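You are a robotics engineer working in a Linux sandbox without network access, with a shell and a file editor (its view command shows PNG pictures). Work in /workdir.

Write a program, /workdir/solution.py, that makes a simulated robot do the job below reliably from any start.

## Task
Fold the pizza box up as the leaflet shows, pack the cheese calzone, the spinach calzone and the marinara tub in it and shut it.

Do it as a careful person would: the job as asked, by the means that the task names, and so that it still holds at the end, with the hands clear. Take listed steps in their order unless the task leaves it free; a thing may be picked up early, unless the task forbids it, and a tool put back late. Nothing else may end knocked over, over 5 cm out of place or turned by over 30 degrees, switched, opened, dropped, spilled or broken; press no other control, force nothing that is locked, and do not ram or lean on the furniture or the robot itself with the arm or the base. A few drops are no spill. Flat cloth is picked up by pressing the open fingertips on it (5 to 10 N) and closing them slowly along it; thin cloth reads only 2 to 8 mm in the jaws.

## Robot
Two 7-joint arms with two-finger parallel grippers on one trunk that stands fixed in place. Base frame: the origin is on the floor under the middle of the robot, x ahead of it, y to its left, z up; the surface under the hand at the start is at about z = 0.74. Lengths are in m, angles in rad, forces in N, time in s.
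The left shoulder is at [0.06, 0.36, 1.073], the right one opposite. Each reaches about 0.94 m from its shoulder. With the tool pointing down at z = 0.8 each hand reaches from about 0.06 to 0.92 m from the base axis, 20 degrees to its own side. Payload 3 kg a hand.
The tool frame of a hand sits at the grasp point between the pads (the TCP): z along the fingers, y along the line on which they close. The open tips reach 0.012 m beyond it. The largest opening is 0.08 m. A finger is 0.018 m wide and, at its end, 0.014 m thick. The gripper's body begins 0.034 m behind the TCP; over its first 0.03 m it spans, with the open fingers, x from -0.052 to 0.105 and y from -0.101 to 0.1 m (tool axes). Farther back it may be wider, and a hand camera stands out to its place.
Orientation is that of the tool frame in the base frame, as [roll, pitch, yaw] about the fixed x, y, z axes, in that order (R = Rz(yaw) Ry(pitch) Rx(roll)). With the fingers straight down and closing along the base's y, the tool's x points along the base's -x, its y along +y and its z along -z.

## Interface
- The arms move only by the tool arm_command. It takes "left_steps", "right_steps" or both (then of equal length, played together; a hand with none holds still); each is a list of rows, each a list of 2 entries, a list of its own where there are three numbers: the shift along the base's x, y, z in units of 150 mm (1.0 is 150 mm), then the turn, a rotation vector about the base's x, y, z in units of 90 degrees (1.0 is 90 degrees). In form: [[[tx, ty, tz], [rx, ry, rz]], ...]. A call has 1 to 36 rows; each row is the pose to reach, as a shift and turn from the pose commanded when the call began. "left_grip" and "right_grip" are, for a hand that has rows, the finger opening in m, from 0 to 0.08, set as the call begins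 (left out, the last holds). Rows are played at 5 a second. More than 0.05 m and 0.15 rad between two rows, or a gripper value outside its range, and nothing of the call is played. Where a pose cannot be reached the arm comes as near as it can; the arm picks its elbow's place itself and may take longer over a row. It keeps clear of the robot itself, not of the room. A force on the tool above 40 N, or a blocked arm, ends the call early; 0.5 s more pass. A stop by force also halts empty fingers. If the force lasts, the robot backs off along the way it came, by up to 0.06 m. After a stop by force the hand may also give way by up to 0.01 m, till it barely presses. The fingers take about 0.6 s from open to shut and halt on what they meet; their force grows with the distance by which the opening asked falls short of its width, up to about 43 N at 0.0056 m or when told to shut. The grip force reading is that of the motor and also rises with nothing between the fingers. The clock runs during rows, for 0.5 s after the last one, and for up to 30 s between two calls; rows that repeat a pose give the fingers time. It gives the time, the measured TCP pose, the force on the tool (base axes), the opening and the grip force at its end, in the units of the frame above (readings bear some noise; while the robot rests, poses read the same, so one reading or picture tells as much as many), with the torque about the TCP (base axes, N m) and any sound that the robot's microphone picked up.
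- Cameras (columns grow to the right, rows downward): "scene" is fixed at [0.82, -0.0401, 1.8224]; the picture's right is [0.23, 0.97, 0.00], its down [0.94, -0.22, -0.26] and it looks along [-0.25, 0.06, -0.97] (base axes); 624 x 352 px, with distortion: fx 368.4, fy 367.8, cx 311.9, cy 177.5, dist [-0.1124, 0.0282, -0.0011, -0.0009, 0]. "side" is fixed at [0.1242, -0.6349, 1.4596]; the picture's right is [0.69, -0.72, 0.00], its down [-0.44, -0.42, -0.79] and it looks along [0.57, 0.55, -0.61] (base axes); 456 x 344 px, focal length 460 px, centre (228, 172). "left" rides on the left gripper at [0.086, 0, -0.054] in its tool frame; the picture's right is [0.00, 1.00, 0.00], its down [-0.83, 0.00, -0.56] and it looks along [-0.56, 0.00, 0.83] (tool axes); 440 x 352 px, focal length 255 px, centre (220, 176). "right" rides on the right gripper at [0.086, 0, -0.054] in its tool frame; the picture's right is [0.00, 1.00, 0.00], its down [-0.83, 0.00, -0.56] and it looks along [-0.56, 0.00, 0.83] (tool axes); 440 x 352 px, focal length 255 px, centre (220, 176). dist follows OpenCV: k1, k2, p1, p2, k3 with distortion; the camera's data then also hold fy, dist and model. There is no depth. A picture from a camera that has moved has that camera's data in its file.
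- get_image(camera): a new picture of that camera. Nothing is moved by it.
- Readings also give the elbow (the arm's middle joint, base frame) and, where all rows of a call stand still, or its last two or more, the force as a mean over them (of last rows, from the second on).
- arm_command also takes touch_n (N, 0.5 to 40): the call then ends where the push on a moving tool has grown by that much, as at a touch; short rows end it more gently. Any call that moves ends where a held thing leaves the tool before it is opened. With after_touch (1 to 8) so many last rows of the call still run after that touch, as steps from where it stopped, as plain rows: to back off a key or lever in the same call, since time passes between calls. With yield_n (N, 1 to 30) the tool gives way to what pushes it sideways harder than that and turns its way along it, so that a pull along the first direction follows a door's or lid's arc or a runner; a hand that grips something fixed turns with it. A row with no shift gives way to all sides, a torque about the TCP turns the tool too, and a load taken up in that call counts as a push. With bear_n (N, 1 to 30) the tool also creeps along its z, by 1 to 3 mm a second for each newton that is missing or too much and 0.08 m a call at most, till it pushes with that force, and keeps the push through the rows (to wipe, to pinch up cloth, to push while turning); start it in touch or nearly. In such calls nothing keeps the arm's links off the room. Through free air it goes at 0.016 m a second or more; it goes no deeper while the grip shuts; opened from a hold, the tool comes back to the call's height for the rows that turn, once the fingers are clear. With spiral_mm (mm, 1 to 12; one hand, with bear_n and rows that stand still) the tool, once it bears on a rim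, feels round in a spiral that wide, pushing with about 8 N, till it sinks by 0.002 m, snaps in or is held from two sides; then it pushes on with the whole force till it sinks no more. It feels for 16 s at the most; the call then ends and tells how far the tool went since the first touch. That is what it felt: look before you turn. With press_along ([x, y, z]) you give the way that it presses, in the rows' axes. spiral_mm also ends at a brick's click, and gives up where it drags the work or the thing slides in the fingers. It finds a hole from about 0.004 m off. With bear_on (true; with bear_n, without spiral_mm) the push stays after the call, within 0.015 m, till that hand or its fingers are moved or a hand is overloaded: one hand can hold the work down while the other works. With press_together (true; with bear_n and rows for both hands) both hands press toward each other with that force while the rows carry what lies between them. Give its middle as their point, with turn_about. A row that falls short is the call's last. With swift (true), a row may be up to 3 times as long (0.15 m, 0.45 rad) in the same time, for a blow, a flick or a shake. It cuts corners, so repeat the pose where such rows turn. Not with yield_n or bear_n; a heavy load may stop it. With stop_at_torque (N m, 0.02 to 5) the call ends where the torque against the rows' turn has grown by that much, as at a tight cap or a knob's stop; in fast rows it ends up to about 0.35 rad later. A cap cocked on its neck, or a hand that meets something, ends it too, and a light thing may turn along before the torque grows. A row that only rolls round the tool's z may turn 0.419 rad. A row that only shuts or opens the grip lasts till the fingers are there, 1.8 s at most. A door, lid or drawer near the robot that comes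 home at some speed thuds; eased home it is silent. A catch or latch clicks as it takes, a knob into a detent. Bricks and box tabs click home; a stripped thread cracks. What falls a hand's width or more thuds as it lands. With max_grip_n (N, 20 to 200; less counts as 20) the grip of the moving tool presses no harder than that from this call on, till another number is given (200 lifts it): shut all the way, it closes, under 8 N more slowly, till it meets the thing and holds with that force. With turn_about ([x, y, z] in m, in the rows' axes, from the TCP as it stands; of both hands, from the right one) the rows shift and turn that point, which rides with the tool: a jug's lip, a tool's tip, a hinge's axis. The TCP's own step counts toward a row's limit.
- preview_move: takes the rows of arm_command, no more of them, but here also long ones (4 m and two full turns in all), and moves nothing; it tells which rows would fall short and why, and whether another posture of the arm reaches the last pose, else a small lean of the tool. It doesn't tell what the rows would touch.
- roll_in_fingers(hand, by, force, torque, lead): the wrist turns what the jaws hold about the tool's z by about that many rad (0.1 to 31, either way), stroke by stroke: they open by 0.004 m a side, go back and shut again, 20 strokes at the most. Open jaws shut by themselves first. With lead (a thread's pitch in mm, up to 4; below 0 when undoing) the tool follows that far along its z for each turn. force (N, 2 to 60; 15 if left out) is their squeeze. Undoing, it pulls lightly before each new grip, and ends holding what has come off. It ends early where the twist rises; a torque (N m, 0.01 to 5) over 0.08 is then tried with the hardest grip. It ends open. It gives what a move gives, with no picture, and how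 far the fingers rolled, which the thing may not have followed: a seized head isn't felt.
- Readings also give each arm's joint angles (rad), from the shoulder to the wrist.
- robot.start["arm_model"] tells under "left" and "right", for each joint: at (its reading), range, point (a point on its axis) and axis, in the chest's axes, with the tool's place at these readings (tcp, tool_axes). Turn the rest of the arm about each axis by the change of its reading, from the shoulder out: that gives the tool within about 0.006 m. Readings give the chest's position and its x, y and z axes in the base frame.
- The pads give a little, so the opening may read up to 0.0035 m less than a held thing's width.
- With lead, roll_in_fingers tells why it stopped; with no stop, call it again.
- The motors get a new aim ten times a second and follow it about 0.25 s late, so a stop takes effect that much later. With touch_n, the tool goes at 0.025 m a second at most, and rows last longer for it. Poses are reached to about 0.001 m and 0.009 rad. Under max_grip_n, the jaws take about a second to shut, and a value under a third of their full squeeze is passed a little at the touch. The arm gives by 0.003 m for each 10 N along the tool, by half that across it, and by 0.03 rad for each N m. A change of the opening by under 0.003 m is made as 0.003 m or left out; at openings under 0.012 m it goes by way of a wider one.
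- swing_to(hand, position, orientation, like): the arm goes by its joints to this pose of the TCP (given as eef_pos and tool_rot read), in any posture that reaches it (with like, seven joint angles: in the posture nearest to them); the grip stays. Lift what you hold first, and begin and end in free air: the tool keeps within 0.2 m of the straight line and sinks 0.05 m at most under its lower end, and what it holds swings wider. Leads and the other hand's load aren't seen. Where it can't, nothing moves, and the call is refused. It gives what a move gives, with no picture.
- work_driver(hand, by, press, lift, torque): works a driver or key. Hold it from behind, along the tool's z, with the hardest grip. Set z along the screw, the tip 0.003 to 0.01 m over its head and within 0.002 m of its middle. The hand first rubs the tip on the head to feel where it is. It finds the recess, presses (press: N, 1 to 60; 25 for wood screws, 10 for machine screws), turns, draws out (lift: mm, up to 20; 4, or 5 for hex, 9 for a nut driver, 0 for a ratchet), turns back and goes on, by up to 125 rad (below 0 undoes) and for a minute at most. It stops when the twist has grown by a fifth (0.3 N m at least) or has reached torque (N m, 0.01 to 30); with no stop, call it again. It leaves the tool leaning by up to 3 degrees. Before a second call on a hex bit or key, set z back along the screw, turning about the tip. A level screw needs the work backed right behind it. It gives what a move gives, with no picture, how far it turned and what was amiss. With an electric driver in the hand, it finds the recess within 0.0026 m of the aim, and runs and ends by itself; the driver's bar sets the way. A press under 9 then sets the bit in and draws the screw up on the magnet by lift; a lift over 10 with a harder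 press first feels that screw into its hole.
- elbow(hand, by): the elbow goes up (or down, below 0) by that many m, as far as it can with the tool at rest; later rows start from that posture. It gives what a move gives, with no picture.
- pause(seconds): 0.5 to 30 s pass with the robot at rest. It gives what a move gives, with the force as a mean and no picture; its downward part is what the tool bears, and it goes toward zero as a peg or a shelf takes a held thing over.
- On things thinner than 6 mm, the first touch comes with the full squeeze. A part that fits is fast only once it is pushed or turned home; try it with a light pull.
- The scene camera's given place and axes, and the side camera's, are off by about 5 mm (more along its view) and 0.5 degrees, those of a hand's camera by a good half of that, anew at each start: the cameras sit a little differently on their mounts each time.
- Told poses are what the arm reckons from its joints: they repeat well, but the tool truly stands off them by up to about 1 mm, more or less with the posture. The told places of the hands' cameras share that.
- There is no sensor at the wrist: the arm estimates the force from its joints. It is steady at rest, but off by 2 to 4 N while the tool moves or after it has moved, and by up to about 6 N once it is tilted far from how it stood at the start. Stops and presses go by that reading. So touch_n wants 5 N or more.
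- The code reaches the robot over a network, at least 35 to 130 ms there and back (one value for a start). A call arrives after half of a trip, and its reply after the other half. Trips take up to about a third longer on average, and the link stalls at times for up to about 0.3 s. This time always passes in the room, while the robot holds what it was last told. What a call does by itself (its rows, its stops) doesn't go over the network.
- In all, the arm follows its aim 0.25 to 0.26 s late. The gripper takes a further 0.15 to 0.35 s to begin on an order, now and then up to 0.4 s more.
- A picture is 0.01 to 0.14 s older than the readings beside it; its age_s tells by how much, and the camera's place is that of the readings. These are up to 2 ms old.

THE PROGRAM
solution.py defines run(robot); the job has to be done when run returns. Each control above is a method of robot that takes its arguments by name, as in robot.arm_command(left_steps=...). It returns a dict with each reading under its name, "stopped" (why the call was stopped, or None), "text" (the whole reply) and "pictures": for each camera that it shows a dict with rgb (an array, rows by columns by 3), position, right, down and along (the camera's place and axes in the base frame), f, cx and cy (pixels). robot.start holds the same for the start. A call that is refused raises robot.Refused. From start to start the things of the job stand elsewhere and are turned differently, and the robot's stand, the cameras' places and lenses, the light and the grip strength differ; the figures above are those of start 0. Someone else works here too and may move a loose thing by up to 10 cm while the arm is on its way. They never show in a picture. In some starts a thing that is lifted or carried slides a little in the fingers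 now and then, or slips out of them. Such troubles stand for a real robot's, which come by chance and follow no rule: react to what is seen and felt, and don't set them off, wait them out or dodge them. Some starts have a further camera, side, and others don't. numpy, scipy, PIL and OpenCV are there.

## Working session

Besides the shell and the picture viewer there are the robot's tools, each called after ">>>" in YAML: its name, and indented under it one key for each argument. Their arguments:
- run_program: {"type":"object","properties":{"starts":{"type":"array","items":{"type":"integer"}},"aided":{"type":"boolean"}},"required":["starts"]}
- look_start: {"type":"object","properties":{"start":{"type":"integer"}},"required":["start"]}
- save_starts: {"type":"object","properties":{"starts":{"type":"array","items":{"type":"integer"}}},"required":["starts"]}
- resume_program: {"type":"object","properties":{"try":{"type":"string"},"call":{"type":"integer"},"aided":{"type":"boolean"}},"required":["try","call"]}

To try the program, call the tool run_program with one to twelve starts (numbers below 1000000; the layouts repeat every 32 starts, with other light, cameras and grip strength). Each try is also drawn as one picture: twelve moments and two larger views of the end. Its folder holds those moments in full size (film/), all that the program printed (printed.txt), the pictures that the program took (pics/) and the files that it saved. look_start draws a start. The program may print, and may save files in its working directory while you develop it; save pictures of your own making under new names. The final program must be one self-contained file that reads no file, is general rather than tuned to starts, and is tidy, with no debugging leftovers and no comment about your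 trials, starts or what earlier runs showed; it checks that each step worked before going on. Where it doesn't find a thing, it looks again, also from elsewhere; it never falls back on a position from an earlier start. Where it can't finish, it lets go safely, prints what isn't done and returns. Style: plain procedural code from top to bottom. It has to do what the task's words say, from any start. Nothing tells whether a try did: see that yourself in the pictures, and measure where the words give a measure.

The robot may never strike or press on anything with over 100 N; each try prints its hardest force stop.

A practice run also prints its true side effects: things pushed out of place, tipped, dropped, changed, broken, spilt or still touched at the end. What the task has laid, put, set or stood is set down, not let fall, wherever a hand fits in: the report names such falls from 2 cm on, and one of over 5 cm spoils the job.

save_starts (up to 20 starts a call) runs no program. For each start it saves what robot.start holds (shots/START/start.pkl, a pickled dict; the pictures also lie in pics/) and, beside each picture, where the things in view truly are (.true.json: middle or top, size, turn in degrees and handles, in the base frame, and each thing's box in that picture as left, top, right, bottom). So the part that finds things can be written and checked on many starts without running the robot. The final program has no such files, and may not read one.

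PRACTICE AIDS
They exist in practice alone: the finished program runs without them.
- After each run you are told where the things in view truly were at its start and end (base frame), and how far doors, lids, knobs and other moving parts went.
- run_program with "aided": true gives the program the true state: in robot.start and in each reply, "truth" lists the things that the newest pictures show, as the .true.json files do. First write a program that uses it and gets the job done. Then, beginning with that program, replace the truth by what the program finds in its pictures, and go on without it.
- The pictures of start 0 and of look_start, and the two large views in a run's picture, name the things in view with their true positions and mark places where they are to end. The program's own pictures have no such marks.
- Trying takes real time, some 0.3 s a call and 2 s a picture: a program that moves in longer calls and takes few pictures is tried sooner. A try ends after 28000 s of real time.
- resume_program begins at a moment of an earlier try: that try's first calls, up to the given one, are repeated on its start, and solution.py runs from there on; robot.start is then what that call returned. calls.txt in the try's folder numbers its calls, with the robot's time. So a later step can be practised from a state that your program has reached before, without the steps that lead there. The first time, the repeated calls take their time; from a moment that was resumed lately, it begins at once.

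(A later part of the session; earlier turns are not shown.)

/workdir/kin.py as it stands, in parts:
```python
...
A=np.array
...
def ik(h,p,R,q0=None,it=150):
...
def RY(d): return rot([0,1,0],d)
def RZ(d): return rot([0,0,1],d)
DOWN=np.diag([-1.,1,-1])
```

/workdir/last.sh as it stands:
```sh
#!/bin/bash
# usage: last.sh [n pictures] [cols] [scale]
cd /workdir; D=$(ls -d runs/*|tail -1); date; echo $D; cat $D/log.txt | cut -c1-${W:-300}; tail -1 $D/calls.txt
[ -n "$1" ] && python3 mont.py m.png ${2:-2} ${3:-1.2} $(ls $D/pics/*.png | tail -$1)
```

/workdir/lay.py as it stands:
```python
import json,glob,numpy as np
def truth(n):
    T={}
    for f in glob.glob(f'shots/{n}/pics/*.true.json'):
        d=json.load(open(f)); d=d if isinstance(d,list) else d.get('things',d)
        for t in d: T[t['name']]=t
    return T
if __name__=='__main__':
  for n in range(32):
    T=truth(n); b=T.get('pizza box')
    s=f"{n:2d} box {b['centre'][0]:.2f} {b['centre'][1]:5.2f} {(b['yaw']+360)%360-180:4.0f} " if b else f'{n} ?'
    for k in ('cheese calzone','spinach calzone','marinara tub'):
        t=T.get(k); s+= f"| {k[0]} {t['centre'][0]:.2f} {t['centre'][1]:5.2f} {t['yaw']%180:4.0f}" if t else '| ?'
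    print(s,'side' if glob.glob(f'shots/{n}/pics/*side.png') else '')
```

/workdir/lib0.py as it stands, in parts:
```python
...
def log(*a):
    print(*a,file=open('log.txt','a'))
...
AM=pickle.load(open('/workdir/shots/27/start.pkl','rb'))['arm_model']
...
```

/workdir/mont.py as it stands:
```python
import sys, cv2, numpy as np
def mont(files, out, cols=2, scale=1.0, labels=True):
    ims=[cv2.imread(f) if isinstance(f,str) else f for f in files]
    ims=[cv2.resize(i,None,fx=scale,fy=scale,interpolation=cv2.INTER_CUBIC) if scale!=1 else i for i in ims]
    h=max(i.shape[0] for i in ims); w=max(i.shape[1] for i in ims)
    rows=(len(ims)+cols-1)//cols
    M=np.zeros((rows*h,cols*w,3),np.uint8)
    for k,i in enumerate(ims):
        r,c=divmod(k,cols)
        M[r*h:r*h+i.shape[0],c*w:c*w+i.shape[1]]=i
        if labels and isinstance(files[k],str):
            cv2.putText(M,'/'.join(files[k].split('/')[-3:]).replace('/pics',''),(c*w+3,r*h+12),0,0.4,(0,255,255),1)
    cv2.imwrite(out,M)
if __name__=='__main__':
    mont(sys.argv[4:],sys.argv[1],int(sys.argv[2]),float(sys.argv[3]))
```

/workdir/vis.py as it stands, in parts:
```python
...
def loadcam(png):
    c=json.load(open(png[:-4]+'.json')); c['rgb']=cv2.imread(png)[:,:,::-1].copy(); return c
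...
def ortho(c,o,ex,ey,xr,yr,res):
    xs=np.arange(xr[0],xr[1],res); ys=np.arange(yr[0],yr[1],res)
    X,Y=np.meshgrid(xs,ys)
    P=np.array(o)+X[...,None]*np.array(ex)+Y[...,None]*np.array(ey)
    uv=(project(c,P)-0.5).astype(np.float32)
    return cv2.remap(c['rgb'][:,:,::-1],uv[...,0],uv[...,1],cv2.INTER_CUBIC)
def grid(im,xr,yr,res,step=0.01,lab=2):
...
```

```bash
cd /workdir; W=250 ./last.sh 12 4 0.85
```

```text
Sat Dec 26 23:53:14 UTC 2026
runs/035_start27
[1]  L(-205.0 -12.8 152.9) F(1.0 2.1 1.8) op0.0/25.4 R(205.2 -14.8 152.4) F(1.7 -0.7 -2.1) op0.0/25.2  
[2] swing right (120.3 -149.7 200.1) want [ 0.2  -0.22  0.36  2.69  0.13  0.67  0.45] got [ 0.17 -0.23  0.4   2.69  0.14  0.67  0.45] 
[3] swing left (-99.6 110.4 230.0) want [-0.08  0.7   0.68  1.44 -0.32  1.33 -2.52] got [-0.07  0.7   0.67  1.44 -0.31  1.33 -2.52] 
[4]  l(-100.3 109.4 230.2) F(0.4 2.1 1.6) op0.0/25.0 R(30.0 -120.0 47.1) F(0.1 -2.3 -1.1) op0.0/24.8  
[5]  l(-100.3 109.6 230.0) F(0.1 2.6 1.6) op0.0/24.8 R(29.9 -108.3 46.9) F(-1.0 -2.3 -1.1) op0.0/25.0  
[6]  L(-30.6 23.5 156.5) F(0.0 1.8 1.4) op0.0/24.9 r(30.0 -108.1 46.9) F(-0.0 -1.1 -1.2) op0.0/24.9  
[7] look {'back wall': 90.4, 'lid flap': 60.5, 'lid': 55.5, 'Rlid wing': 86.6, 'Llid wing': 86.5, 'wall top': 78.9, 'inner wall': 100.2} [([0.555, -0.031, 0.741], 90.0, 0)]
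[8]  L(-30.0 45.5 118.1) F(0.1 3.3 0.8) op0.0/24.4 r(29.9 -108.3 46.9) F(-0.1 -1.3 -1.1) op0.0/24.7  
[9] look {'back wall': 90.4, 'lid flap': 60.5, 'lid': 71.3, 'wall top': 78.9, 'Rlid wing': 87.2, 'inner wall': 100.2, 'front wall': 89.6, 'Llid wing': 87.2} [([0.556, -0.032, 0.741], 90.0, 0)]
[10]  L(-30.6 100.2 124.6) F(-0.4 2.7 2.3) op0.0/25.1 r(29.9 -108.3 47.0) F(-0.0 -0.4 -0.9) op0.0/24.8  
[11] look {'back wall': 90.4, 'lid flap': 60.5, 'wall top': 78.9, 'inner wall': 100.2, 'front wall': 89.6, 'lid': 71.3, 'Llid wing': 87.2, 'Rlid wing': 87.2} [([0.556, -0.032, 0.741], 90.0, 0)]
[12]  L(-30.8 88.0 108.9) F(0.6 7.5 1.9) op0.0/25.3 r(29.9 -109.5 46.8) F(1.1 -4.2 -0.5) op0.0/24.6  
[13] look {'lid flap': 94.3, 'back wall': 89.8, 'wall top': 78.9, 'inner wall': 100.2, 'front wall': 89.6, 'lid': 72.1, 'Rlid wing': 87.2, 'Llid wing': 87.2} [([0.552, -0.025, 0.741], 94.0, 0)]
[14] look {'lid flap': 94.3, 'back wall': 89.8, 'wall top': 78.9, 'inner wall': 100.2, 'front wall': 89.6, 'lid': 72.1, 'Rlid wing': 87.2, 'Llid wing': 87.2} [([0.552, -0.025, 0.741], 94.0, 0)]
[15]  L(-30.1 93.7 74.5) F(-0.9 2.9 4.3) op0.0/25.1 r(29.7 -109.2 47.0) F(1.0 -3.2 -0.1) op0.0/24.9  
[16] look {'lid flap': 96.5, 'wall top': 78.9, 'back wall': 90.4, 'inner wall': 100.2, 'front wall': 89.6, 'lid': 78.1, 'Rlid wing': 87.5, 'Llid wing': 87.4} [([0.552, -0.025, 0.741], 94.0, 0)]
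[17] look {'lid flap': 96.5, 'wall top': 78.9, 'back wall': 90.4, 'inner wall': 100.2, 'front wall': 89.6, 'lid': 78.1, 'Rlid wing': 87.5, 'Llid wing': 87.4} [([0.552, -0.025, 0.741], 94.0, 0)]
[18]  L(-30.3 105.4 76.7) F(0.5 1.7 1.1) op0.0/24.9 r(29.6 -108.1 47.1) F(0.4 -0.5 -0.4) op0.0/25.0  
[19]  L(-30.0 105.6 121.2) F(-0.6 2.7 1.9) op0.0/24.7 r(29.6 -108.0 46.9) F(0.5 -0.3 -0.6) op0.0/25.0  
[20] look {'back wall': 90.4, 'lid flap': 96.3, 'wall top': 78.9, 'inner wall': 100.2, 'front wall': 89.6, 'lid': 78.1, 'Llid wing': 87.5, 'Rlid wing': 87.5} [([0.553, -0.025, 0.741], 94.0, 0)]
[21]  L(-30.6 62.2 94.3) F(0.8 1.5 1.8) op0.0/25.3 r(29.4 -108.4 47.1) F(0.8 -0.2 -0.3) op0.0/25.1  
[22]  L(-30.3 64.6 67.8) F(0.1 0.1 5.5) op0.0/25.0 r(29.6 -108.2 47.1) F(0.6 -0.2 -0.3) op0.0/25.1  
[23] look {'wall top': 78.9, 'back wall': 90.4, 'lid flap': 90.1, 'inner wall': 100.2, 'front wall': 89.6, 'lid': 90.2, 'Rlid wing': 87.9, 'Llid wing': 87.9} [([0.553, -0.025, 0.741], 94.0, 0)]
[24]  L(-30.8 64.5 63.5) F(-0.8 1.6 4.6) op0.0/24.5 r(29.6 -108.2 47.1) F(0.6 -0.3 -0.3) op0.0/24.8 stopped in row 1 (left hand): touch  
[25] look {'wall top': 79.0, 'back wall': 90.4, 'inner wall': 100.1, 'lid flap': 88.6, 'front wall': 89.6, 'lid': 91.6, 'Rlid wing': 88.0, 'Llid wing': 88.0} [([0.553, -0.025, 0.741], 94.0, 0)]
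[26]  L(-30.5 65.5 142.9) F(1.3 0.6 1.4) op0.0/25.2 r(29.6 -108.0 46.9) F(0.8 -0.5 -0.3) op0.0/25.1  
[27] look {'back wall': 89.9, 'wall top': 79.0, 'lid': 92.1, 'inner wall': 100.1, 'front wall': 89.6, 'lid flap': 88.1, 'Llid wing': 88.0, 'Rlid wing': 88.0} [([0.553, -0.025, 0.741], 94.0, 0)]
[28]  l(-30.3 65.4 143.0) F(0.9 0.3 1.3) op0.0/25.7 R(29.4 -125.1 46.9) F(0.3 1.3 -1.4) op0.0/24.5  
[29]  l(-30.2 65.4 143.1) F(0.2 0.9 0.4) op0.0/24.8 R(30.0 -124.8 166.5) F(0.6 -0.8 -2.5) op0.0/24.8  
[30] look {'wall top': 79.0, 'inner wall': 100.1, 'lid': 92.1, 'front wall': 89.6, 'lid flap': 88.1, 'back wall': 89.9, 'Rlid wing': 88.0, 'Llid wing': 88.0} [([0.553, -0.025, 0.741], 94.0, 0)]
[31] look {'wall top': 79.0, 'inner wall': 100.1, 'lid': 92.1, 'front wall': 89.6, 'lid flap': 88.1, 'back wall': 89.9, 'Rlid wing': 88.0, 'Llid wing': 88.0} [([0.553, -0.025, 0.741], 94.0, 0)]
[32] look {'wall top': 79.0, 'inner wall': 100.1, 'lid': 92.1, 'front wall': 89.6, 'lid flap': 88.1, 'back wall': 89.9, 'Rlid wing': 88.0, 'Llid wing': 88.0} [([0.553, -0.025, 0.741], 94.0, 0)]
424 991.2 s pause
```

View /workdir/m.png

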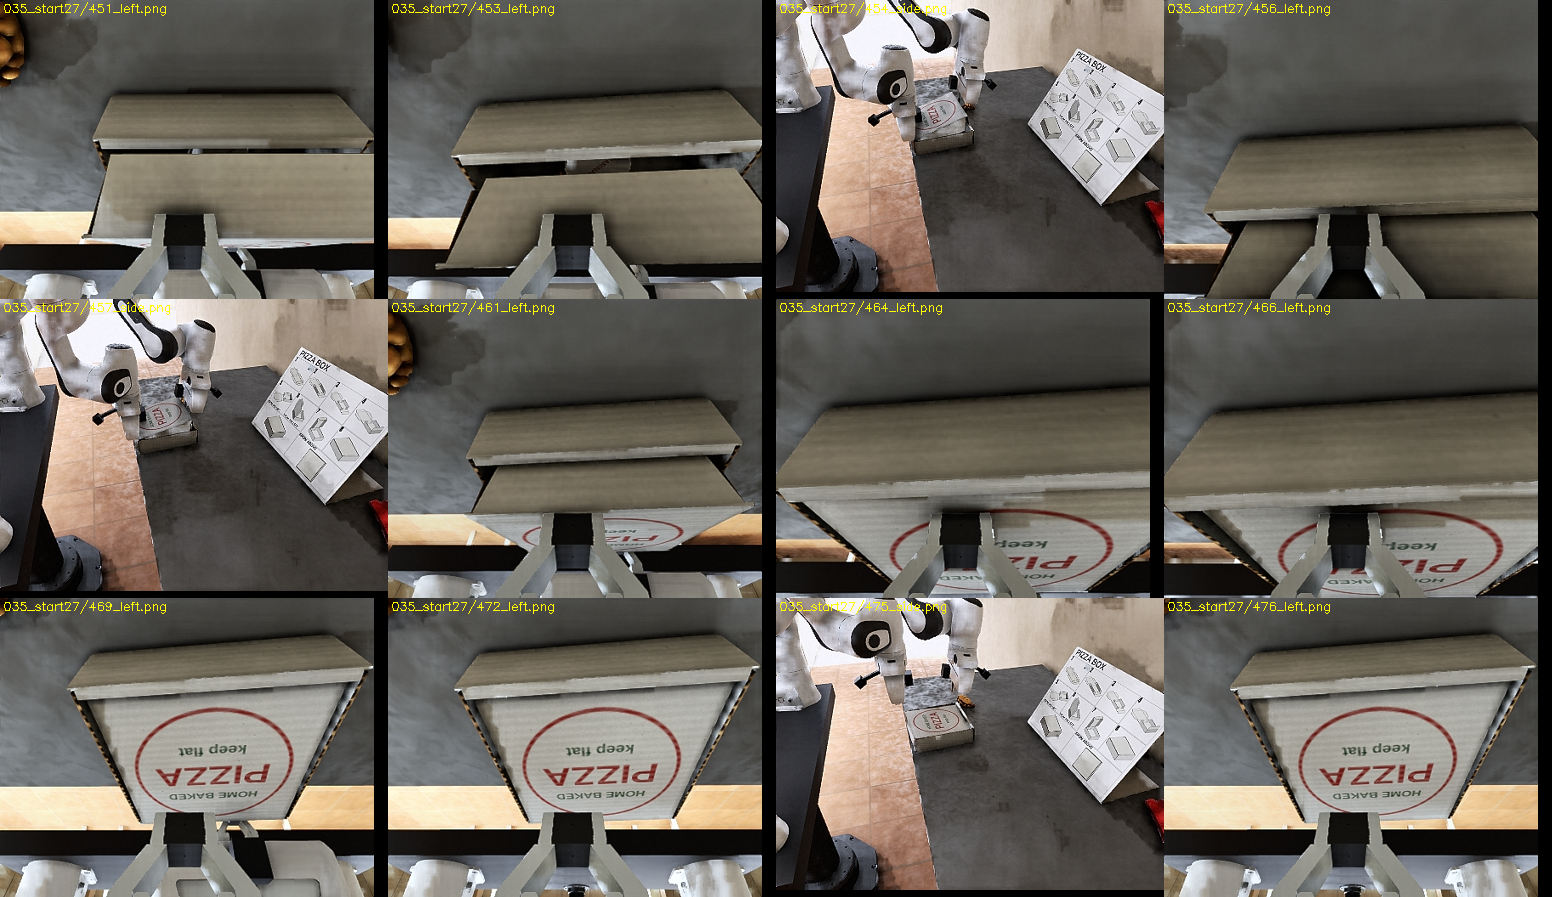

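```bash
cd /workdir; cp e1.py stageK.py
cat > t2.py <<'E'
from kin import *
from lay import truth
import pickle
def ok(h,p,R):
    b=None
    for q7 in (-2.6,-0.6,1.2):
        q,e,m,_=ik(h,p,R,[0.1,0.8,0.3,1.3,0,1.0,q7],80)
        if e<1e-3 and (b is None or m>b): b=m
    return b
print(A(AM['left']['range']))
for n in range(32):
    T=truth(n); s=pickle.load(open(f'shots/{n}/start.pkl','rb'))
    out=''
    for k in ('cheese calzone','spinach calzone','marinara tub'):
        t=T[k]; p=A([t['centre'][0],t['centre'][1],0.76]); d=p[:2]-[0.06,0.36]; r=np.hypot(*d); az=np.degrees(np.arctan2(d[1],d[0]))
        if r<0.77: continue
        yaw=az if 'tub' in k else t['yaw']; rel=(yaw-az+90)%180-90
        res=None
        for tilt in range(0,50,5):
            m=ok('left',p,RZ(az+rel)@RY(-tilt)@DOWN)
            if m is not None and m>0.05: res=(tilt,round(m,2)); break
        res2=None
        for tilt in range(0,50,5):
            m=ok('left',p,RZ(az)@RY(-tilt)@RZ(rel)@DOWN)
            if m is not None and m>0.05: res2=(tilt,round(m,2)); break
        out+=f' {k[0]} r={r:.2f} rel={rel:.0f} {res} radial {res2};'
    print(n,np.round(s['chest position'],3),np.round(s['chest axes'][0],3),T['pizza box']['foot_top_z'],T['cheese calzone']['size'],T['pizza box']['size'],out.replace('np.float64',''))
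E
python3 t2.py
```

```text
[[-2.86  2.86]
 [-1.73  1.73]
 [-2.86  2.86]
 [ 0.1   3.04]
 [-2.86  2.86]
 [-0.58  3.12]
 [-3.65  2.08]]
0 [0.   0.   1.07] [1. 0. 0.] [0.74, 0.743] [0.104, 0.046, 0.026] [0.183, 0.193, 0.003] 
1 [-0.    0.    1.07] [1. 0. 0.] [0.74, 0.743] [0.104, 0.046, 0.026] [0.183, 0.193, 0.003] 
2 [-0.    0.    1.07] [1. 0. 0.] [0.74, 0.743] [0.104, 0.046, 0.026] [0.183, 0.193, 0.003]  m r=0.80 rel=0 (0, (0.37)) radial (0, (0.37));
3 [0.   0.   1.07] [1. 0. 0.] [0.74, 0.743] [0.104, 0.046, 0.026] [0.183, 0.193, 0.003] 
4 [ 0.   -0.    1.07] [1. 0. 0.] [0.74, 0.743] [0.104, 0.046, 0.026] [0.183, 0.193, 0.003]  s r=0.87 rel=-81 None radial (25, (0.26)); m r=0.80 rel=0 (0, (0.34)) radial (0, (0.34));
5 [-0.   -0.    1.07] [1. 0. 0.] [0.74, 0.743] [0.104, 0.046, 0.026] [0.183, 0.193, 0.003]  m r=0.82 rel=0 (10, (0.44)) radial (10, (0.44));
6 [-0.   -0.    1.07] [1. 0. 0.] [0.74, 0.743] [0.104, 0.046, 0.026] [0.183, 0.193, 0.003] 
7 [-0.    0.    1.07] [1. 0. 0.] [0.74, 0.743] [0.104, 0.046, 0.026] [0.183, 0.193, 0.003] 
8 [0.   0.   1.07] [1. 0. 0.] [0.74, 0.743] [0.104, 0.046, 0.026] [0.183, 0.193, 0.003] 
9 [0.   0.   1.07] [1. 0. 0.] [0.74, 0.743] [0.104, 0.046, 0.026] [0.183, 0.193, 0.003] 
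10 [-0.    0.    1.07] [1. 0. 0.] [0.74, 0.743] [0.104, 0.046, 0.026] [0.183, 0.193, 0.003]  s r=0.88 rel=16 (35, (0.28)) radial (30, (0.24));
11 [-0.   -0.    1.07] [1. 0. 0.] [0.74, 0.743] [0.104, 0.046, 0.026] [0.183, 0.193, 0.003]  m r=0.84 rel=0 (15, (0.33)) radial (15, (0.33));
12 [0.   0.   1.07] [1. 0. 0.] [0.74, 0.743] [0.104, 0.046, 0.026] [0.183, 0.193, 0.003]  m r=0.87 rel=0 (25, (0.23)) radial (25, (0.23));
13 [-0.   -0.    1.07] [1. 0. 0.] [0.74, 0.743] [0.104, 0.046, 0.026] [0.183, 0.193, 0.003] 
14 [0.   0.   1.07] [1. 0. 0.] [0.74, 0.743] [0.104, 0.046, 0.026] [0.183, 0.193, 0.003] 
15 [0.   0.   1.07] [1. 0. 0.] [0.74, 0.743] [0.104, 0.046, 0.026] [0.183, 0.193, 0.003]  s r=0.81 rel=52 (5, (0.37)) radial (5, (0.43)); m r=0.92 rel=0 None radial None;
16 [ 0.   -0.    1.07] [1. 0. 0.] [0.74, 0.743] [0.104, 0.046, 0.026] [0.183, 0.193, 0.003]  c r=0.82 rel=-47 (10, (0.36)) radial (10, (0.45)); s r=0.82 rel=7 (10, (0.43)) radial (10, (0.43));
17 [ 0.   -0.    1.07] [1. 0. 0.] [0.74, 0.743] [0.104, 0.046, 0.026] [0.183, 0.193, 0.003]  s r=0.80 rel=-20 (5, (0.47)) radial (5, (0.48));
18 [0.   0.   1.07] [1. 0. 0.] [0.74, 0.743] [0.104, 0.046, 0.026] [0.183, 0.193, 0.003] 
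19 [-0.    0.    1.07] [1. 0. 0.] [0.74, 0.743] [0.104, 0.046, 0.026] [0.183, 0.193, 0.003]  m r=0.83 rel=0 (15, (0.42)) radial (15, (0.42));
20 [0.   0.   1.07] [1. 0. 0.] [0.74, 0.743] [0.104, 0.046, 0.026] [0.183, 0.193, 0.003]  m r=0.78 rel=0 (0, (0.54)) radial (0, (0.54));
21 [0.   0.   1.07] [1. 0. 0.] [0.74, 0.743] [0.104, 0.046, 0.026] [0.183, 0.193, 0.003]  m r=0.85 rel=0 (20, (0.38)) radial (20, (0.38));
22 [0.   0.   1.07] [1. 0. 0.] [0.74, 0.743] [0.104, 0.046, 0.026] [0.183, 0.193, 0.003] 
23 [0.   0.   1.07] [1. 0. 0.] [0.74, 0.743] [0.104, 0.046, 0.026] [0.183, 0.193, 0.003]  m r=0.79 rel=0 (0, (0.47)) radial (0, (0.47));
24 [0.   0.   1.07] [1. 0. 0.] [0.74, 0.743] [0.104, 0.046, 0.026] [0.183, 0.193, 0.003]  m r=0.87 rel=0 (30, (0.29)) radial (30, (0.29));
25 [-0.   -0.    1.07] [1. 0. 0.] [0.74, 0.743] [0.104, 0.046, 0.026] [0.183, 0.193, 0.003]  m r=0.82 rel=0 (10, (0.43)) radial (10, (0.43));
26 [-0.   -0.    1.07] [1. 0. 0.] [0.74, 0.743] [0.104, 0.046, 0.026] [0.183, 0.193, 0.003]  m r=0.81 rel=0 (5, (0.38)) radial (5, (0.38));
27 [-0.    0.    1.07] [1. 0. 0.] [0.74, 0.743] [0.104, 0.046, 0.026] [0.183, 0.193, 0.003]  m r=0.78 rel=0 (0, (0.5)) radial (0, (0.5));
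28 [0.   0.   1.07] [1. 0. 0.] [0.74, 0.743] [0.104, 0.046, 0.026] [0.183, 0.193, 0.003]  m r=0.80 rel=0 (5, (0.45)) radial (5, (0.45));
29 [0.   0.   1.07] [1. 0. 0.] [0.74, 0.743] [0.104, 0.046, 0.026] [0.183, 0.193, 0.003] 
30 [-0.    0.    1.07] [1. 0. 0.] [0.74, 0.743] [0.104, 0.046, 0.026] [0.183, 0.193, 0.003] 
31 [-0.   -0.    1.07] [1. 0. 0.] [0.74, 0.743] [0.104, 0.046, 0.026] [0.183, 0.193, 0.003]  c r=0.86 rel=49 (35, (0.22)) radial (20, (0.29));
```

```bash
cd /workdir; python3 mont.py m.png 4 0.72 $(for n in 1 4 7 10 13 15 16 19 21 24 25 30; do ls shots/$n/pics/*scene.png; done)
```

```text
(no output)
```

View /workdir/m.png

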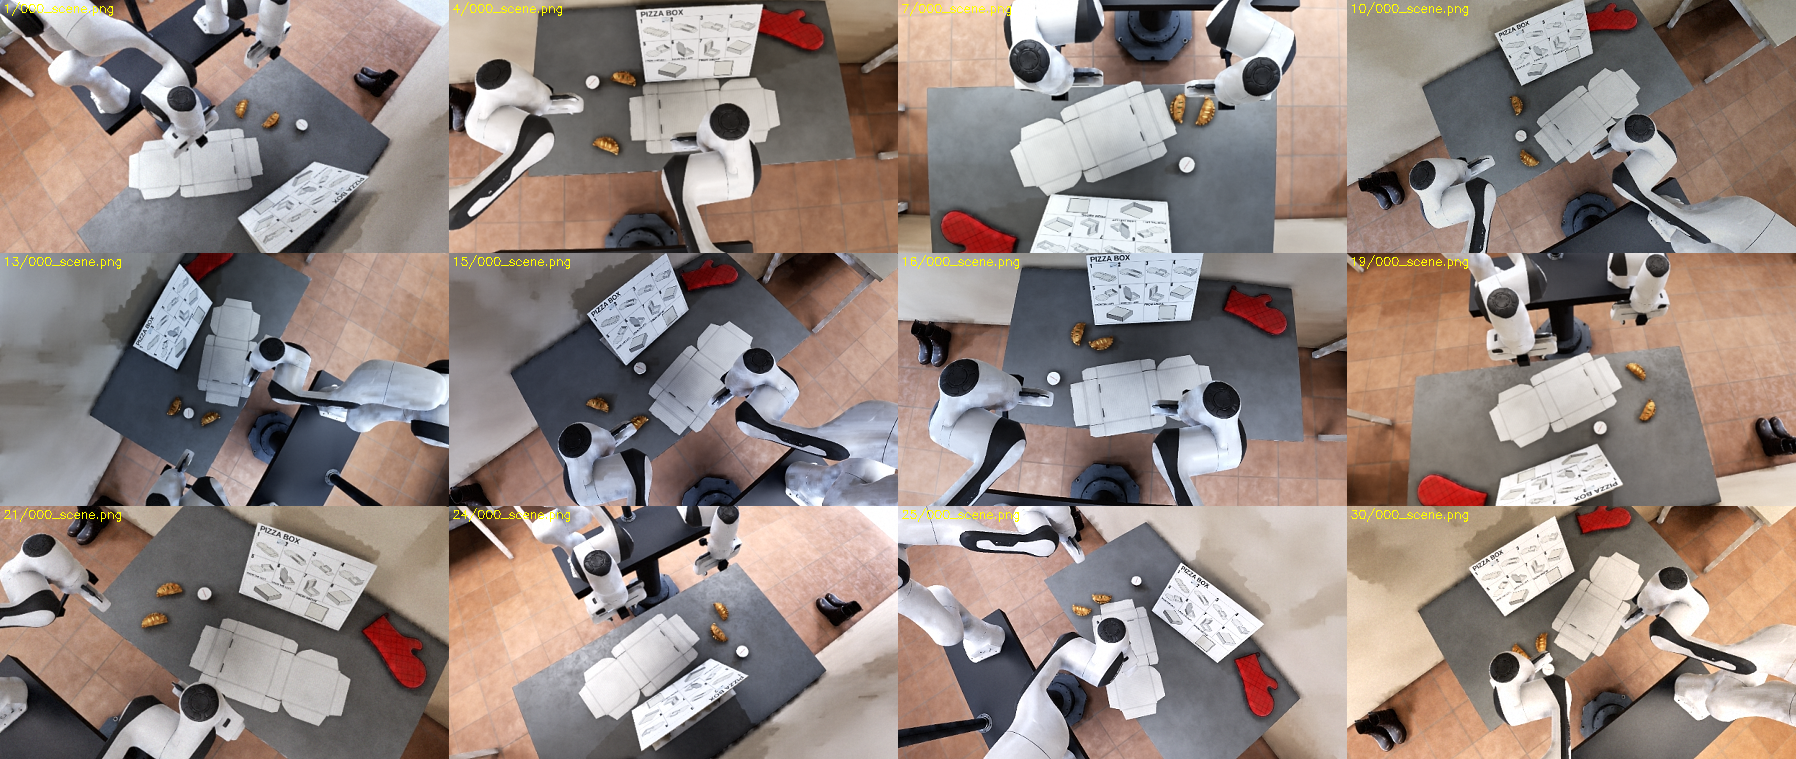

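```bash
cd /workdir; cat > t3.py <<'E'
from kin import *
from lay import truth
print([k for k in truth(4) if 'pizza' not in k]); print(truth(4)['box leaflet'])
for n in range(32):
    T=truth(n); L=T.get('box leaflet')
    if not L: print(n,'no leaflet'); continue
    c=A(L['centre']); R=RZ(L['yaw']); out=''
    for k in ('cheese calzone','spinach calzone','marinara tub'):
        t=T[k]; q=R.T@(A(t['centre'])-c)
        if abs(q[0])<0.36 and abs(q[1])<0.24: out+=f" {k[0]} {np.round(q[:2]*1000)} rel{(t['yaw']-L['yaw'])%180:.0f}"
    print(n,c,L['yaw'],L.get('tilt'),L['size'],out)
E
python3 t3.py
```

```text
['cheese calzone', 'spinach calzone', 'marinara tub']Traceback (most recent call last):
  File "/workdir/t3.py", line 3, in <module>
    print([k for k in truth(4) if 'pizza' not in k]); print(truth(4)['box leaflet'])
                                                            ~~~~~~~~^^^^^^^^^^^^^^^
KeyError: 'box leaflet'
```

```bash
cd /workdir; cat > t3.py <<'E'
from vis import *
ims=[]
for n in (4,10,11,12,15,16,19,21,24,25,31,20):
    c=loadcam(f'shots/{n}/pics/000_scene.png'); xr=(0.42,1.08); yr=(-0.3,0.42)
    im=grid(ortho(c,[0,0,0.74],[1,0,0],[0,1,0],xr,yr,0.0016),xr,yr,0.0016,0.05,2); cv2.putText(im,str(n),(30,40),0,1,(0,0,255),2); ims.append(im)
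cv2.imwrite('m.png',np.vstack([np.hstack(ims[i:i+4]) for i in (0,4,8)]))
E
python3 t3.py
```

```text
(no output)
```

View /workdir/m.png

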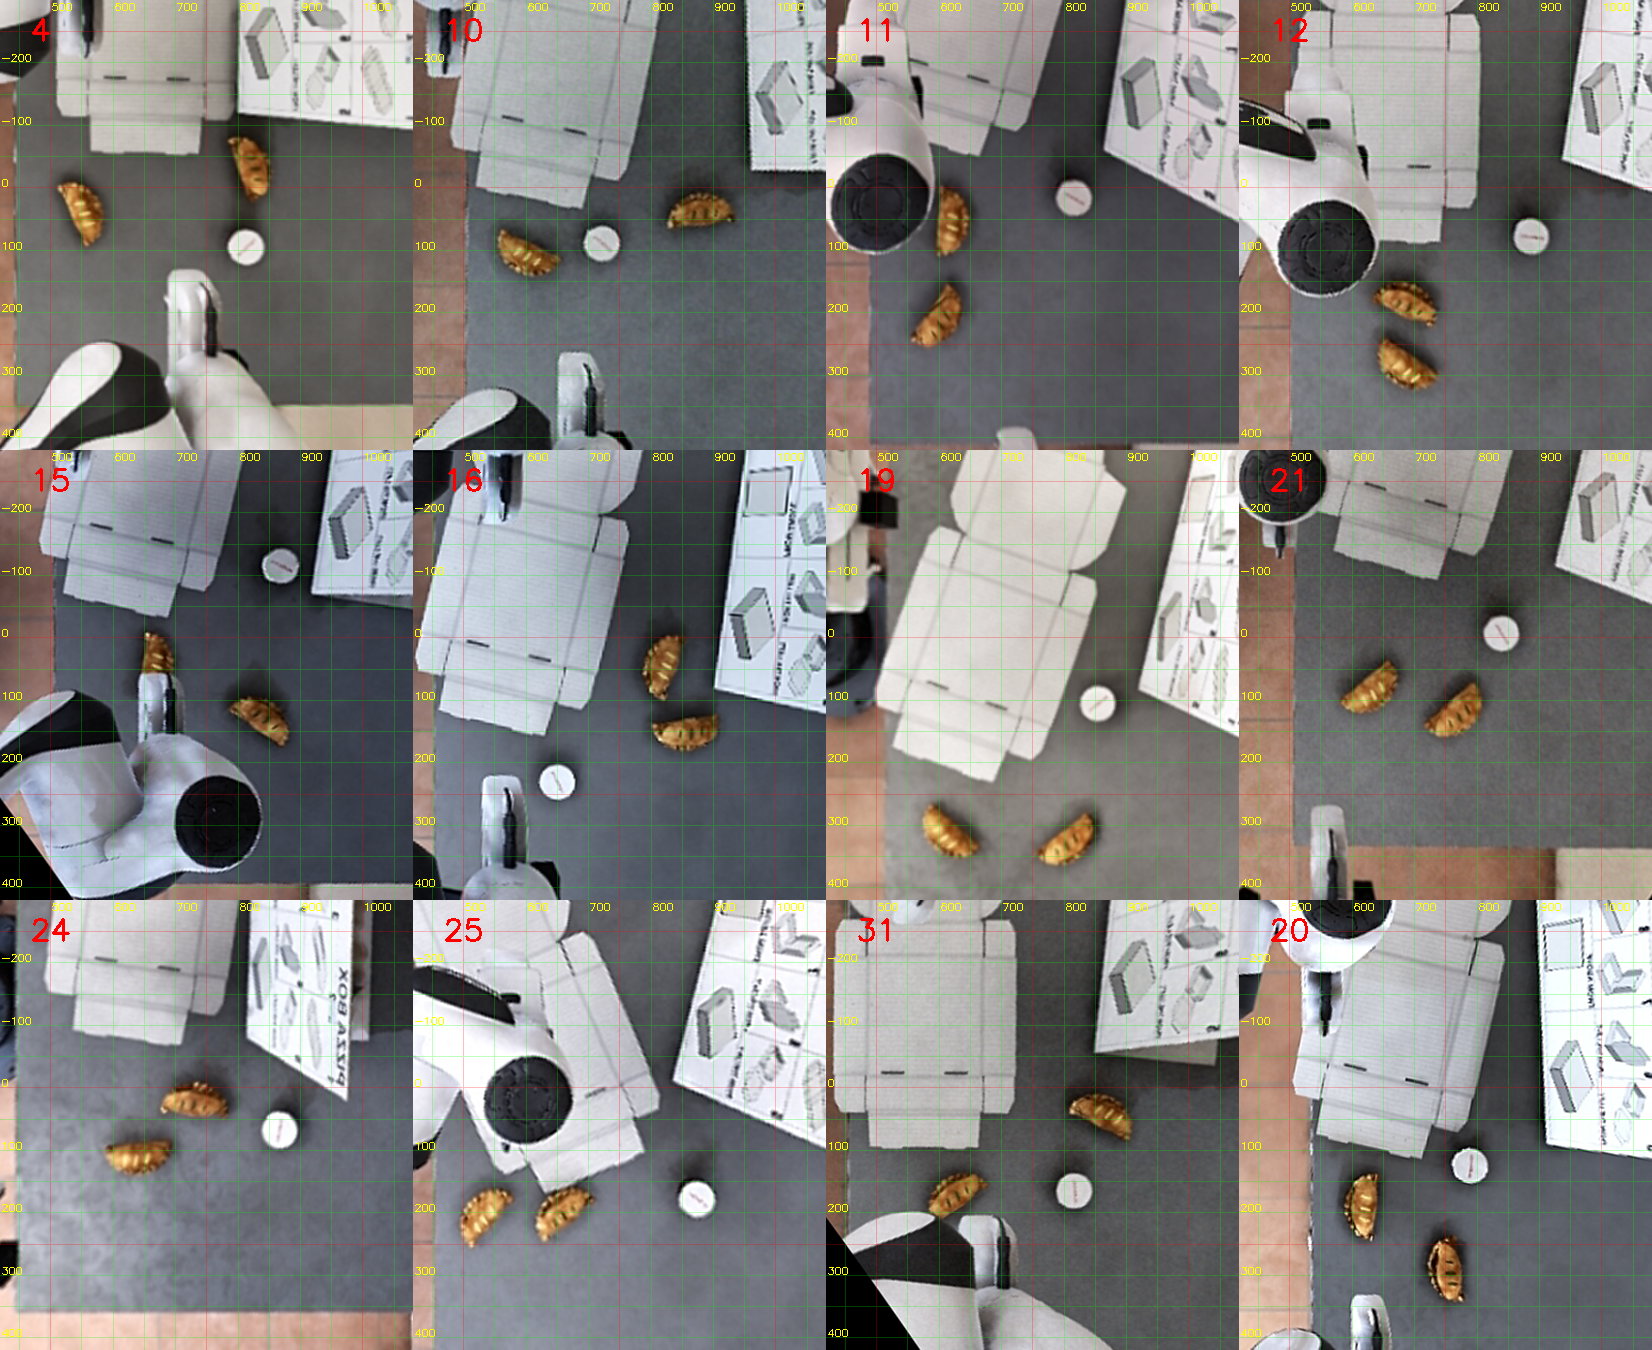

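```bash
cd /workdir; for r in 018 019 024 025 026 027; do echo "## $r"; python3 - $r <<'E'
import sys,glob,re
for l in open(glob.glob(f'runs/{sys.argv[1]}*/log.txt')[0]):
    if 'look' in l:
        m=re.search(r'\[\(\[(.*)\)\]',l); d=eval(re.search(r'\{.*\}',l).group(0))
        keys={'019':['front wall'],'024':['Rside','Lside','Lback','Rback'],'025':['front wall','wall top','inner wall'],'026':['front wall','wall top','inner wall'],'027':['wall top','Rback','Lback','back wall'],'018':['Rside','Lside']}[sys.argv[1]]
        print(l.split()[0],m.group(1).replace('0.','.').replace(' ','') if m else '-',*[round(d.get(k,0)) for k in keys],end=' | ')
print()
E
done; cut -c1-150 runs/025*/log.txt | grep -v look | tail -18; cut -c1-170 runs/026*/log.txt | grep -v look | head -10
```

```text
## 018
[8] .545,-.165,.741],-179.0,0 0 0 | [15] .51,-.156,.741],-179.0,0 0 0 | [23] .51,-.157,.744],-179.0,1 0 0 | [28] .51,-.157,.742],-179.0,0 0 0 | [31] .506,-.158,.759],-179.0,17 0 0 | [33] .506,-.157,.76],-18.0,18 0 0 | [39] .506,-.157,.763],-18.0,21 0 0 | [45] .509,-.158,.744],-179.0,2 0 0 | [52] .51,-.158,.742],-179.0,0 0 0 | [57] .516,-.152,.741],177.0,0 0 0 | [58] .516,-.152,.741],177.0,0 0 0 | [62] .511,-.157,.742],-18.0,0 0 0 | [67] .517,-.164,.742],-176.0,0 0 0 | [68] .518,-.164,.741],-176.0,0 0 0 | [72] .513,-.161,.741],-178.0,0 0 0 | [79] .509,-.157,.742],-176.0,0 0 0 | [80] .509,-.157,.742],-176.0,0 0 0 | [84] .513,-.161,.742],-178.0,0 0 0 | [89] .51,-.164,.742],18.0,0 0 0 | [90] .51,-.165,.742],18.0,0 0 0 | [94] .512,-.163,.742],-179.0,0 0 0 | [96] .512,-.163,.742],-179.0,0 0 0 | [97] .512,-.163,.742],-179.0,0 0 0 | 
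## 019
[1] .512,-.163,.742],-179.0,0 0 | [7] .512,-.163,.741],-179.0,0 0 | [9] .512,-.164,.741],-18.0,0 13 | [11] .52,-.168,.741],176.0,0 40 | [13] .52,-.168,.741],177.0,0 70 | [15] .52,-.168,.741],176.0,0 88 | [17] .52,-.168,.741],176.0,0 100 | [18] .519,-.168,.741],176.0,0 99 | [19] .519,-.168,.741],176.0,0 99 | [21] .519,-.168,.741],176.0,0 55 | [23] .518,-.167,.741],176.0,0 55 | 
## 024
[1] .518,-.167,.741],176.0,0 55 54 55 55 | [10] .518,-.169,.741],176.0,0 71 0 55 55 | [12] .518,-.169,.741],176.0,0 89 0 55 55 | [15] .518,-.168,.742],176.0,0 89 55 53 55 | [17] .518,-.168,.742],176.0,0 89 58 51 55 | [19] .518,-.168,.742],176.0,0 89 68 53 55 | [21] .518,-.168,.742],176.0,0 89 77 54 55 | [23] .518,-.168,.742],176.0,0 89 85 54 55 | [25] .519,-.168,.742],176.0,0 89 89 54 52 | [27] .518,-.168,.742],176.0,0 89 89 54 52 | [30] .519,-.168,.745],176.0,2 89 89 54 52 | [31] .519,-.168,.745],176.0,2 89 89 54 52 | 
## 025
[1] .519,-.168,.745],176.0,2 50 6 2 | [4] .519,-.167,.748],176.0,4 50 6 2 | [6] .519,-.167,.748],176.0,4 64 8 2 | [8] .519,-.167,.749],176.0,4 84 8 2 | [10] .519,-.167,.749],176.0,5 90 24 11 | [12] .519,-.167,.747],176.0,3 90 53 10 | [14] .519,-.167,.743],176.0,1 90 69 12 | [16] .519,-.167,.741],176.0,0 90 89 12 | [18] .519,-.167,.741],176.0,0 90 98 19 | [20] .519,-.167,.741],176.0,0 90 98 35 | [22] .519,-.167,.741],176.0,0 90 98 45 | [24] .518,-.168,.742],176.0,0 90 98 54 | [26] .519,-.168,.741],175.0,0 89 97 63 | [28] .519,-.166,.741],176.0,0 89 92 70 | [30] .519,-.166,.741],176.0,0 89 91 71 | [33] .522,-.152,.749],176.0,4 55 55 38 | [35] .522,-.152,.742],176.0,0 53 50 35 | [36] .522,-.152,.742],176.0,0 53 50 35 | 
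## 026
[1] .519,-.167,.741],176.0,0 90 98 35 | [3] .519,-.167,.741],176.0,0 90 98 51 | [5] .519,-.167,.742],176.0,0 90 97 60 | [7] .519,-.167,.742],176.0,0 90 82 83 | [9] .519,-.168,.741],176.0,0 90 70 110 | [11] .519,-.168,.741],176.0,0 90 69 111 | [13] .519,-.168,.741],176.0,0 90 68 112 | [15] .518,-.167,.741],176.0,0 90 67 113 | [17] .518,-.167,.741],176.0,0 90 72 109 | [19] .518,-.167,.741],176.0,0 90 72 109 | [22] .518,-.167,.744],176.0,1 90 74 105 | [24] .518,-.167,.742],176.0,0 90 75 104 | [25] .518,-.167,.742],176.0,0 90 75 104 | 
## 027
[1] .518,-.167,.741],176.0,0 72 50 50 0 | [3] .518,-.167,.744],176.0,1 74 50 50 2 | [6] .518,-.167,.741],176.0,0 86 50 50 0 | [8] .518,-.167,.741],176.0,0 86 50 50 0 | [10] .519,-.167,.742],176.0,0 86 50 50 0 | [13] .519,-.167,.742],176.0,0 86 50 50 0 | [19] .52,-.091,.741],16.0,0 85 50 50 0 | [22] .52,-.091,.741],16.0,0 85 50 50 0 | [26] .52,-.091,.742],16.0,0 85 50 50 0 | [28] .527,-.093,.742],158.0,0 85 80 83 0 | [30] .526,-.093,.742],159.0,0 85 126 121 0 | [33] .526,-.093,.742],159.0,0 85 126 120 0 | [35] .527,-.093,.742],158.0,0 85 125 120 10 | [37] .527,-.094,.742],158.0,0 85 125 121 22 | [39] .527,-.094,.742],158.0,1 85 125 120 37 | [41] .527,-.094,.742],158.0,1 85 85 118 37 | 
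[2]  l(-97.2 45.8 131.5) F(0.3 1.5 0.7) op24.8/0.1 T(-0.5 -1.3 -0.9) R(-10.2 -110.2 18.3) F(-1.3 -7.0 23.7) op0.0/25.2 T(-0.2 2.0 0.1)  
[3]  L(-0.0 213.6 74.0) F(2.9 -0.1 -0.4) op39.7/0.0 T(-0.7 2.6 -0.5) r(-10.4 -110.3 18.1) F(-2.0 -7.4 24.4) op0.0/24.8 T(-0.2 2.8 0.3)  
[5]  L(-0.2 163.6 86.6) F(2.3 1.6 2.2) op39.7/0.1 T(-1.3 2.0 -2.5) r(-10.4 -110.3 18.1) F(-1.4 -7.0 24.2) op0.0/25.0 T(-0.3 3.0 -0.2)  
[7]  L(-0.5 133.3 90.5) F(0.6 1.2 0.2) op39.5/0.1 T(-1.9 -0.6 0.7) r(-10.6 -110.5 18.0) F(-1.9 -7.7 23.8) op0.0/25.3 T(0.1 3.2 -0.1)  
[9]  L(-0.4 113.4 87.3) F(-1.1 5.6 3.0) op38.9/0.1 T(-0.3 -0.3 -1.4) r(-11.0 -110.7 18.0) F(-2.2 -8.2 23.7) op0.0/24.9 T(1.0 3.9 0.7)  
[11]  L(1.3 97.5 79.8) F(1.0 5.8 4.5) op39.1/0.0 T(-1.1 2.1 -0.8) r(-10.1 -110.1 18.5) F(-1.0 -7.2 23.9) op0.0/25.0 T(0.8 2.7 -0.8)  
[13]  L(0.8 87.2 67.5) F(1.5 3.3 5.6) op39.5/0.1 T(-1.5 1.9 -0.3) r(-9.7 -108.8 18.6) F(-0.3 -4.6 24.6) op0.0/25.4 T(-1.1 -0.4 -0.2)  
[15]  L(0.3 83.9 56.2) F(2.3 4.0 6.1) op39.9/1.1 T(0.2 1.5 0.4) r(-10.2 -108.2 18.8) F(-0.7 -3.6 25.0) op0.0/25.0 T(-0.5 -0.8 -1.2)  
[17]  L(1.0 81.2 47.4) F(1.8 4.3 9.6) op40.1/1.9 T(-0.8 0.7 0.0) r(-10.3 -108.3 18.8) F(0.2 -3.2 24.7) op0.0/25.1 T(-0.6 -0.1 -1.1)  
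[19]  L(0.5 79.1 36.9) F(2.5 1.7 7.6) op40.3/2.2 T(0.4 0.1 -1.0) r(-10.4 -108.3 18.8) F(-0.6 -3.9 25.3) op0.0/24.8 T(-0.5 -0.6 -1.4)  
[21]  L(0.7 83.3 35.5) F(3.0 4.7 6.9) op31.9/4.5 T(-0.3 -0.8 -1.1) r(-10.5 -108.4 18.7) F(-0.9 -4.5 24.9) op0.0/25.3 T(-0.3 -0.3 -1.1)  
[23]  L(-0.3 85.8 34.6) F(1.6 1.3 1.8) op26.0/3.9 T(-1.7 0.1 -0.5) r(-10.6 -108.3 19.1) F(-1.1 -0.9 2.2) op0.0/25.1 T(1.6 2.7 -1.1) stopped in row 2 (
[25]  L(1.2 88.7 34.9) F(3.3 0.1 3.1) op21.0/7.7 T(-5.5 -0.6 -0.6) r(-10.5 -108.4 19.2) F(-1.3 -0.6 1.1) op0.0/25.0 T(0.9 -0.8 -1.6)  
[27]  L(0.5 91.3 35.7) F(2.7 -0.9 5.5) op19.1/25.9 T(-8.5 2.1 0.5) r(-10.3 -108.5 19.4) F(-1.5 -0.4 2.6) op0.0/24.9 T(-0.4 -0.6 -0.3)  
[29]  L(0.6 91.5 35.7) F(2.6 -1.7 5.7) op19.1/24.9 T(-8.6 2.3 0.8) r(-10.2 -108.4 19.4) F(-1.1 0.1 2.5) op0.0/24.8 T(-0.5 -0.8 -0.4)  
[31]  L(0.3 91.6 36.0) F(1.1 -0.0 3.9) op30.0/1.0 T(-2.5 0.9 0.4) r(-10.0 -108.6 19.4) F(-1.0 -0.5 2.3) op0.0/25.1 T(-0.5 -1.1 -0.1)  
[32]  L(0.8 93.9 124.0) F(0.9 0.9 0.9) op29.6/0.1 T(-0.4 -0.8 -0.7) r(-9.9 -108.7 19.3) F(-1.0 -0.4 0.5) op0.0/25.4 T(-1.0 1.1 -2.1)  
[34]  l(1.2 93.4 123.9) F(0.7 1.3 0.8) op29.6/0.2 T(-1.3 -0.5 0.3) R(-10.4 -109.2 107.7) F(-0.7 -1.8 -1.0) op0.0/25.1 T(1.7 -0.5 -1.8)  
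[2]  L(0.2 82.9 32.6) F(0.4 4.4 9.7) op31.5/3.8 T(-1.7 -1.8 0.1) r(-10.2 -109.6 18.6) F(-0.9 -4.5 25.0) op0.0/25.2 T(-0.5 -0.5 -1.8)  
[4]  L(0.3 85.2 31.4) F(1.6 -0.2 7.4) op27.3/12.7 T(-4.5 -0.7 -1.1) r(-10.3 -109.7 18.6) F(-1.0 -4.3 25.1) op0.0/24.8 T(-0.6 -0.5 -1.4)  
[6]  L(-0.2 87.8 32.4) F(1.7 -0.4 8.6) op21.8/26.9 T(-7.5 -0.0 0.2) r(-10.4 -109.8 18.5) F(-1.0 -4.9 25.0) op0.0/25.4 T(-0.3 0.1 -1.0)  
[8]  L(0.1 93.1 32.9) F(-1.4 10.3 10.2) op9.7/31.8 T(-4.2 -2.6 0.8) r(-10.3 -110.2 18.5) F(-1.1 -6.0 24.7) op0.0/24.5 T(-0.2 0.3 -1.6)  
[10]  L(0.3 93.2 32.7) F(1.3 6.6 8.0) op9.0/30.0 T(0.7 0.1 -0.2) r(-10.3 -110.3 18.5) F(-1.2 -6.0 24.8) op0.0/24.8 T(-0.3 0.4 -1.8)  
[12]  L(0.1 93.6 32.6) F(3.5 0.0 3.0) op9.7/32.0 T(6.1 -1.2 -0.1) r(-10.1 -110.3 18.5) F(-1.2 -5.6 25.0) op0.0/25.0 T(-0.4 0.2 -1.4)  
[14]  L(-0.5 94.1 32.2) F(2.9 -1.3 0.5) op11.1/32.1 T(6.7 -0.7 -0.2) r(-10.1 -110.1 18.5) F(-0.7 -5.1 24.9) op0.0/24.9 T(-0.3 0.5 -0.9)  
[16]  L(-0.9 93.9 31.9) F(3.1 0.9 6.1) op9.0/29.9 T(-1.7 3.3 0.8) r(-10.4 -109.9 18.4) F(-0.8 -5.1 24.8) op0.0/25.5 T(-0.4 0.7 -0.4)  
[18]  L(-0.9 93.9 31.9) F(2.4 2.3 5.5) op9.0/30.3 T(-1.9 3.2 -1.1) r(-10.4 -109.9 18.4) F(-1.3 -5.2 24.7) op0.0/24.9 T(-0.3 0.6 0.2)  
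[20]  L(-0.9 92.7 31.1) F(1.6 0.5 2.5) op30.0/0.0 T(-1.3 -1.6 0.3) r(-10.4 -110.5 17.9) F(-0.5 -5.9 23.1) op0.0/24.7 T(-0.3 3.1 0.5)  
```

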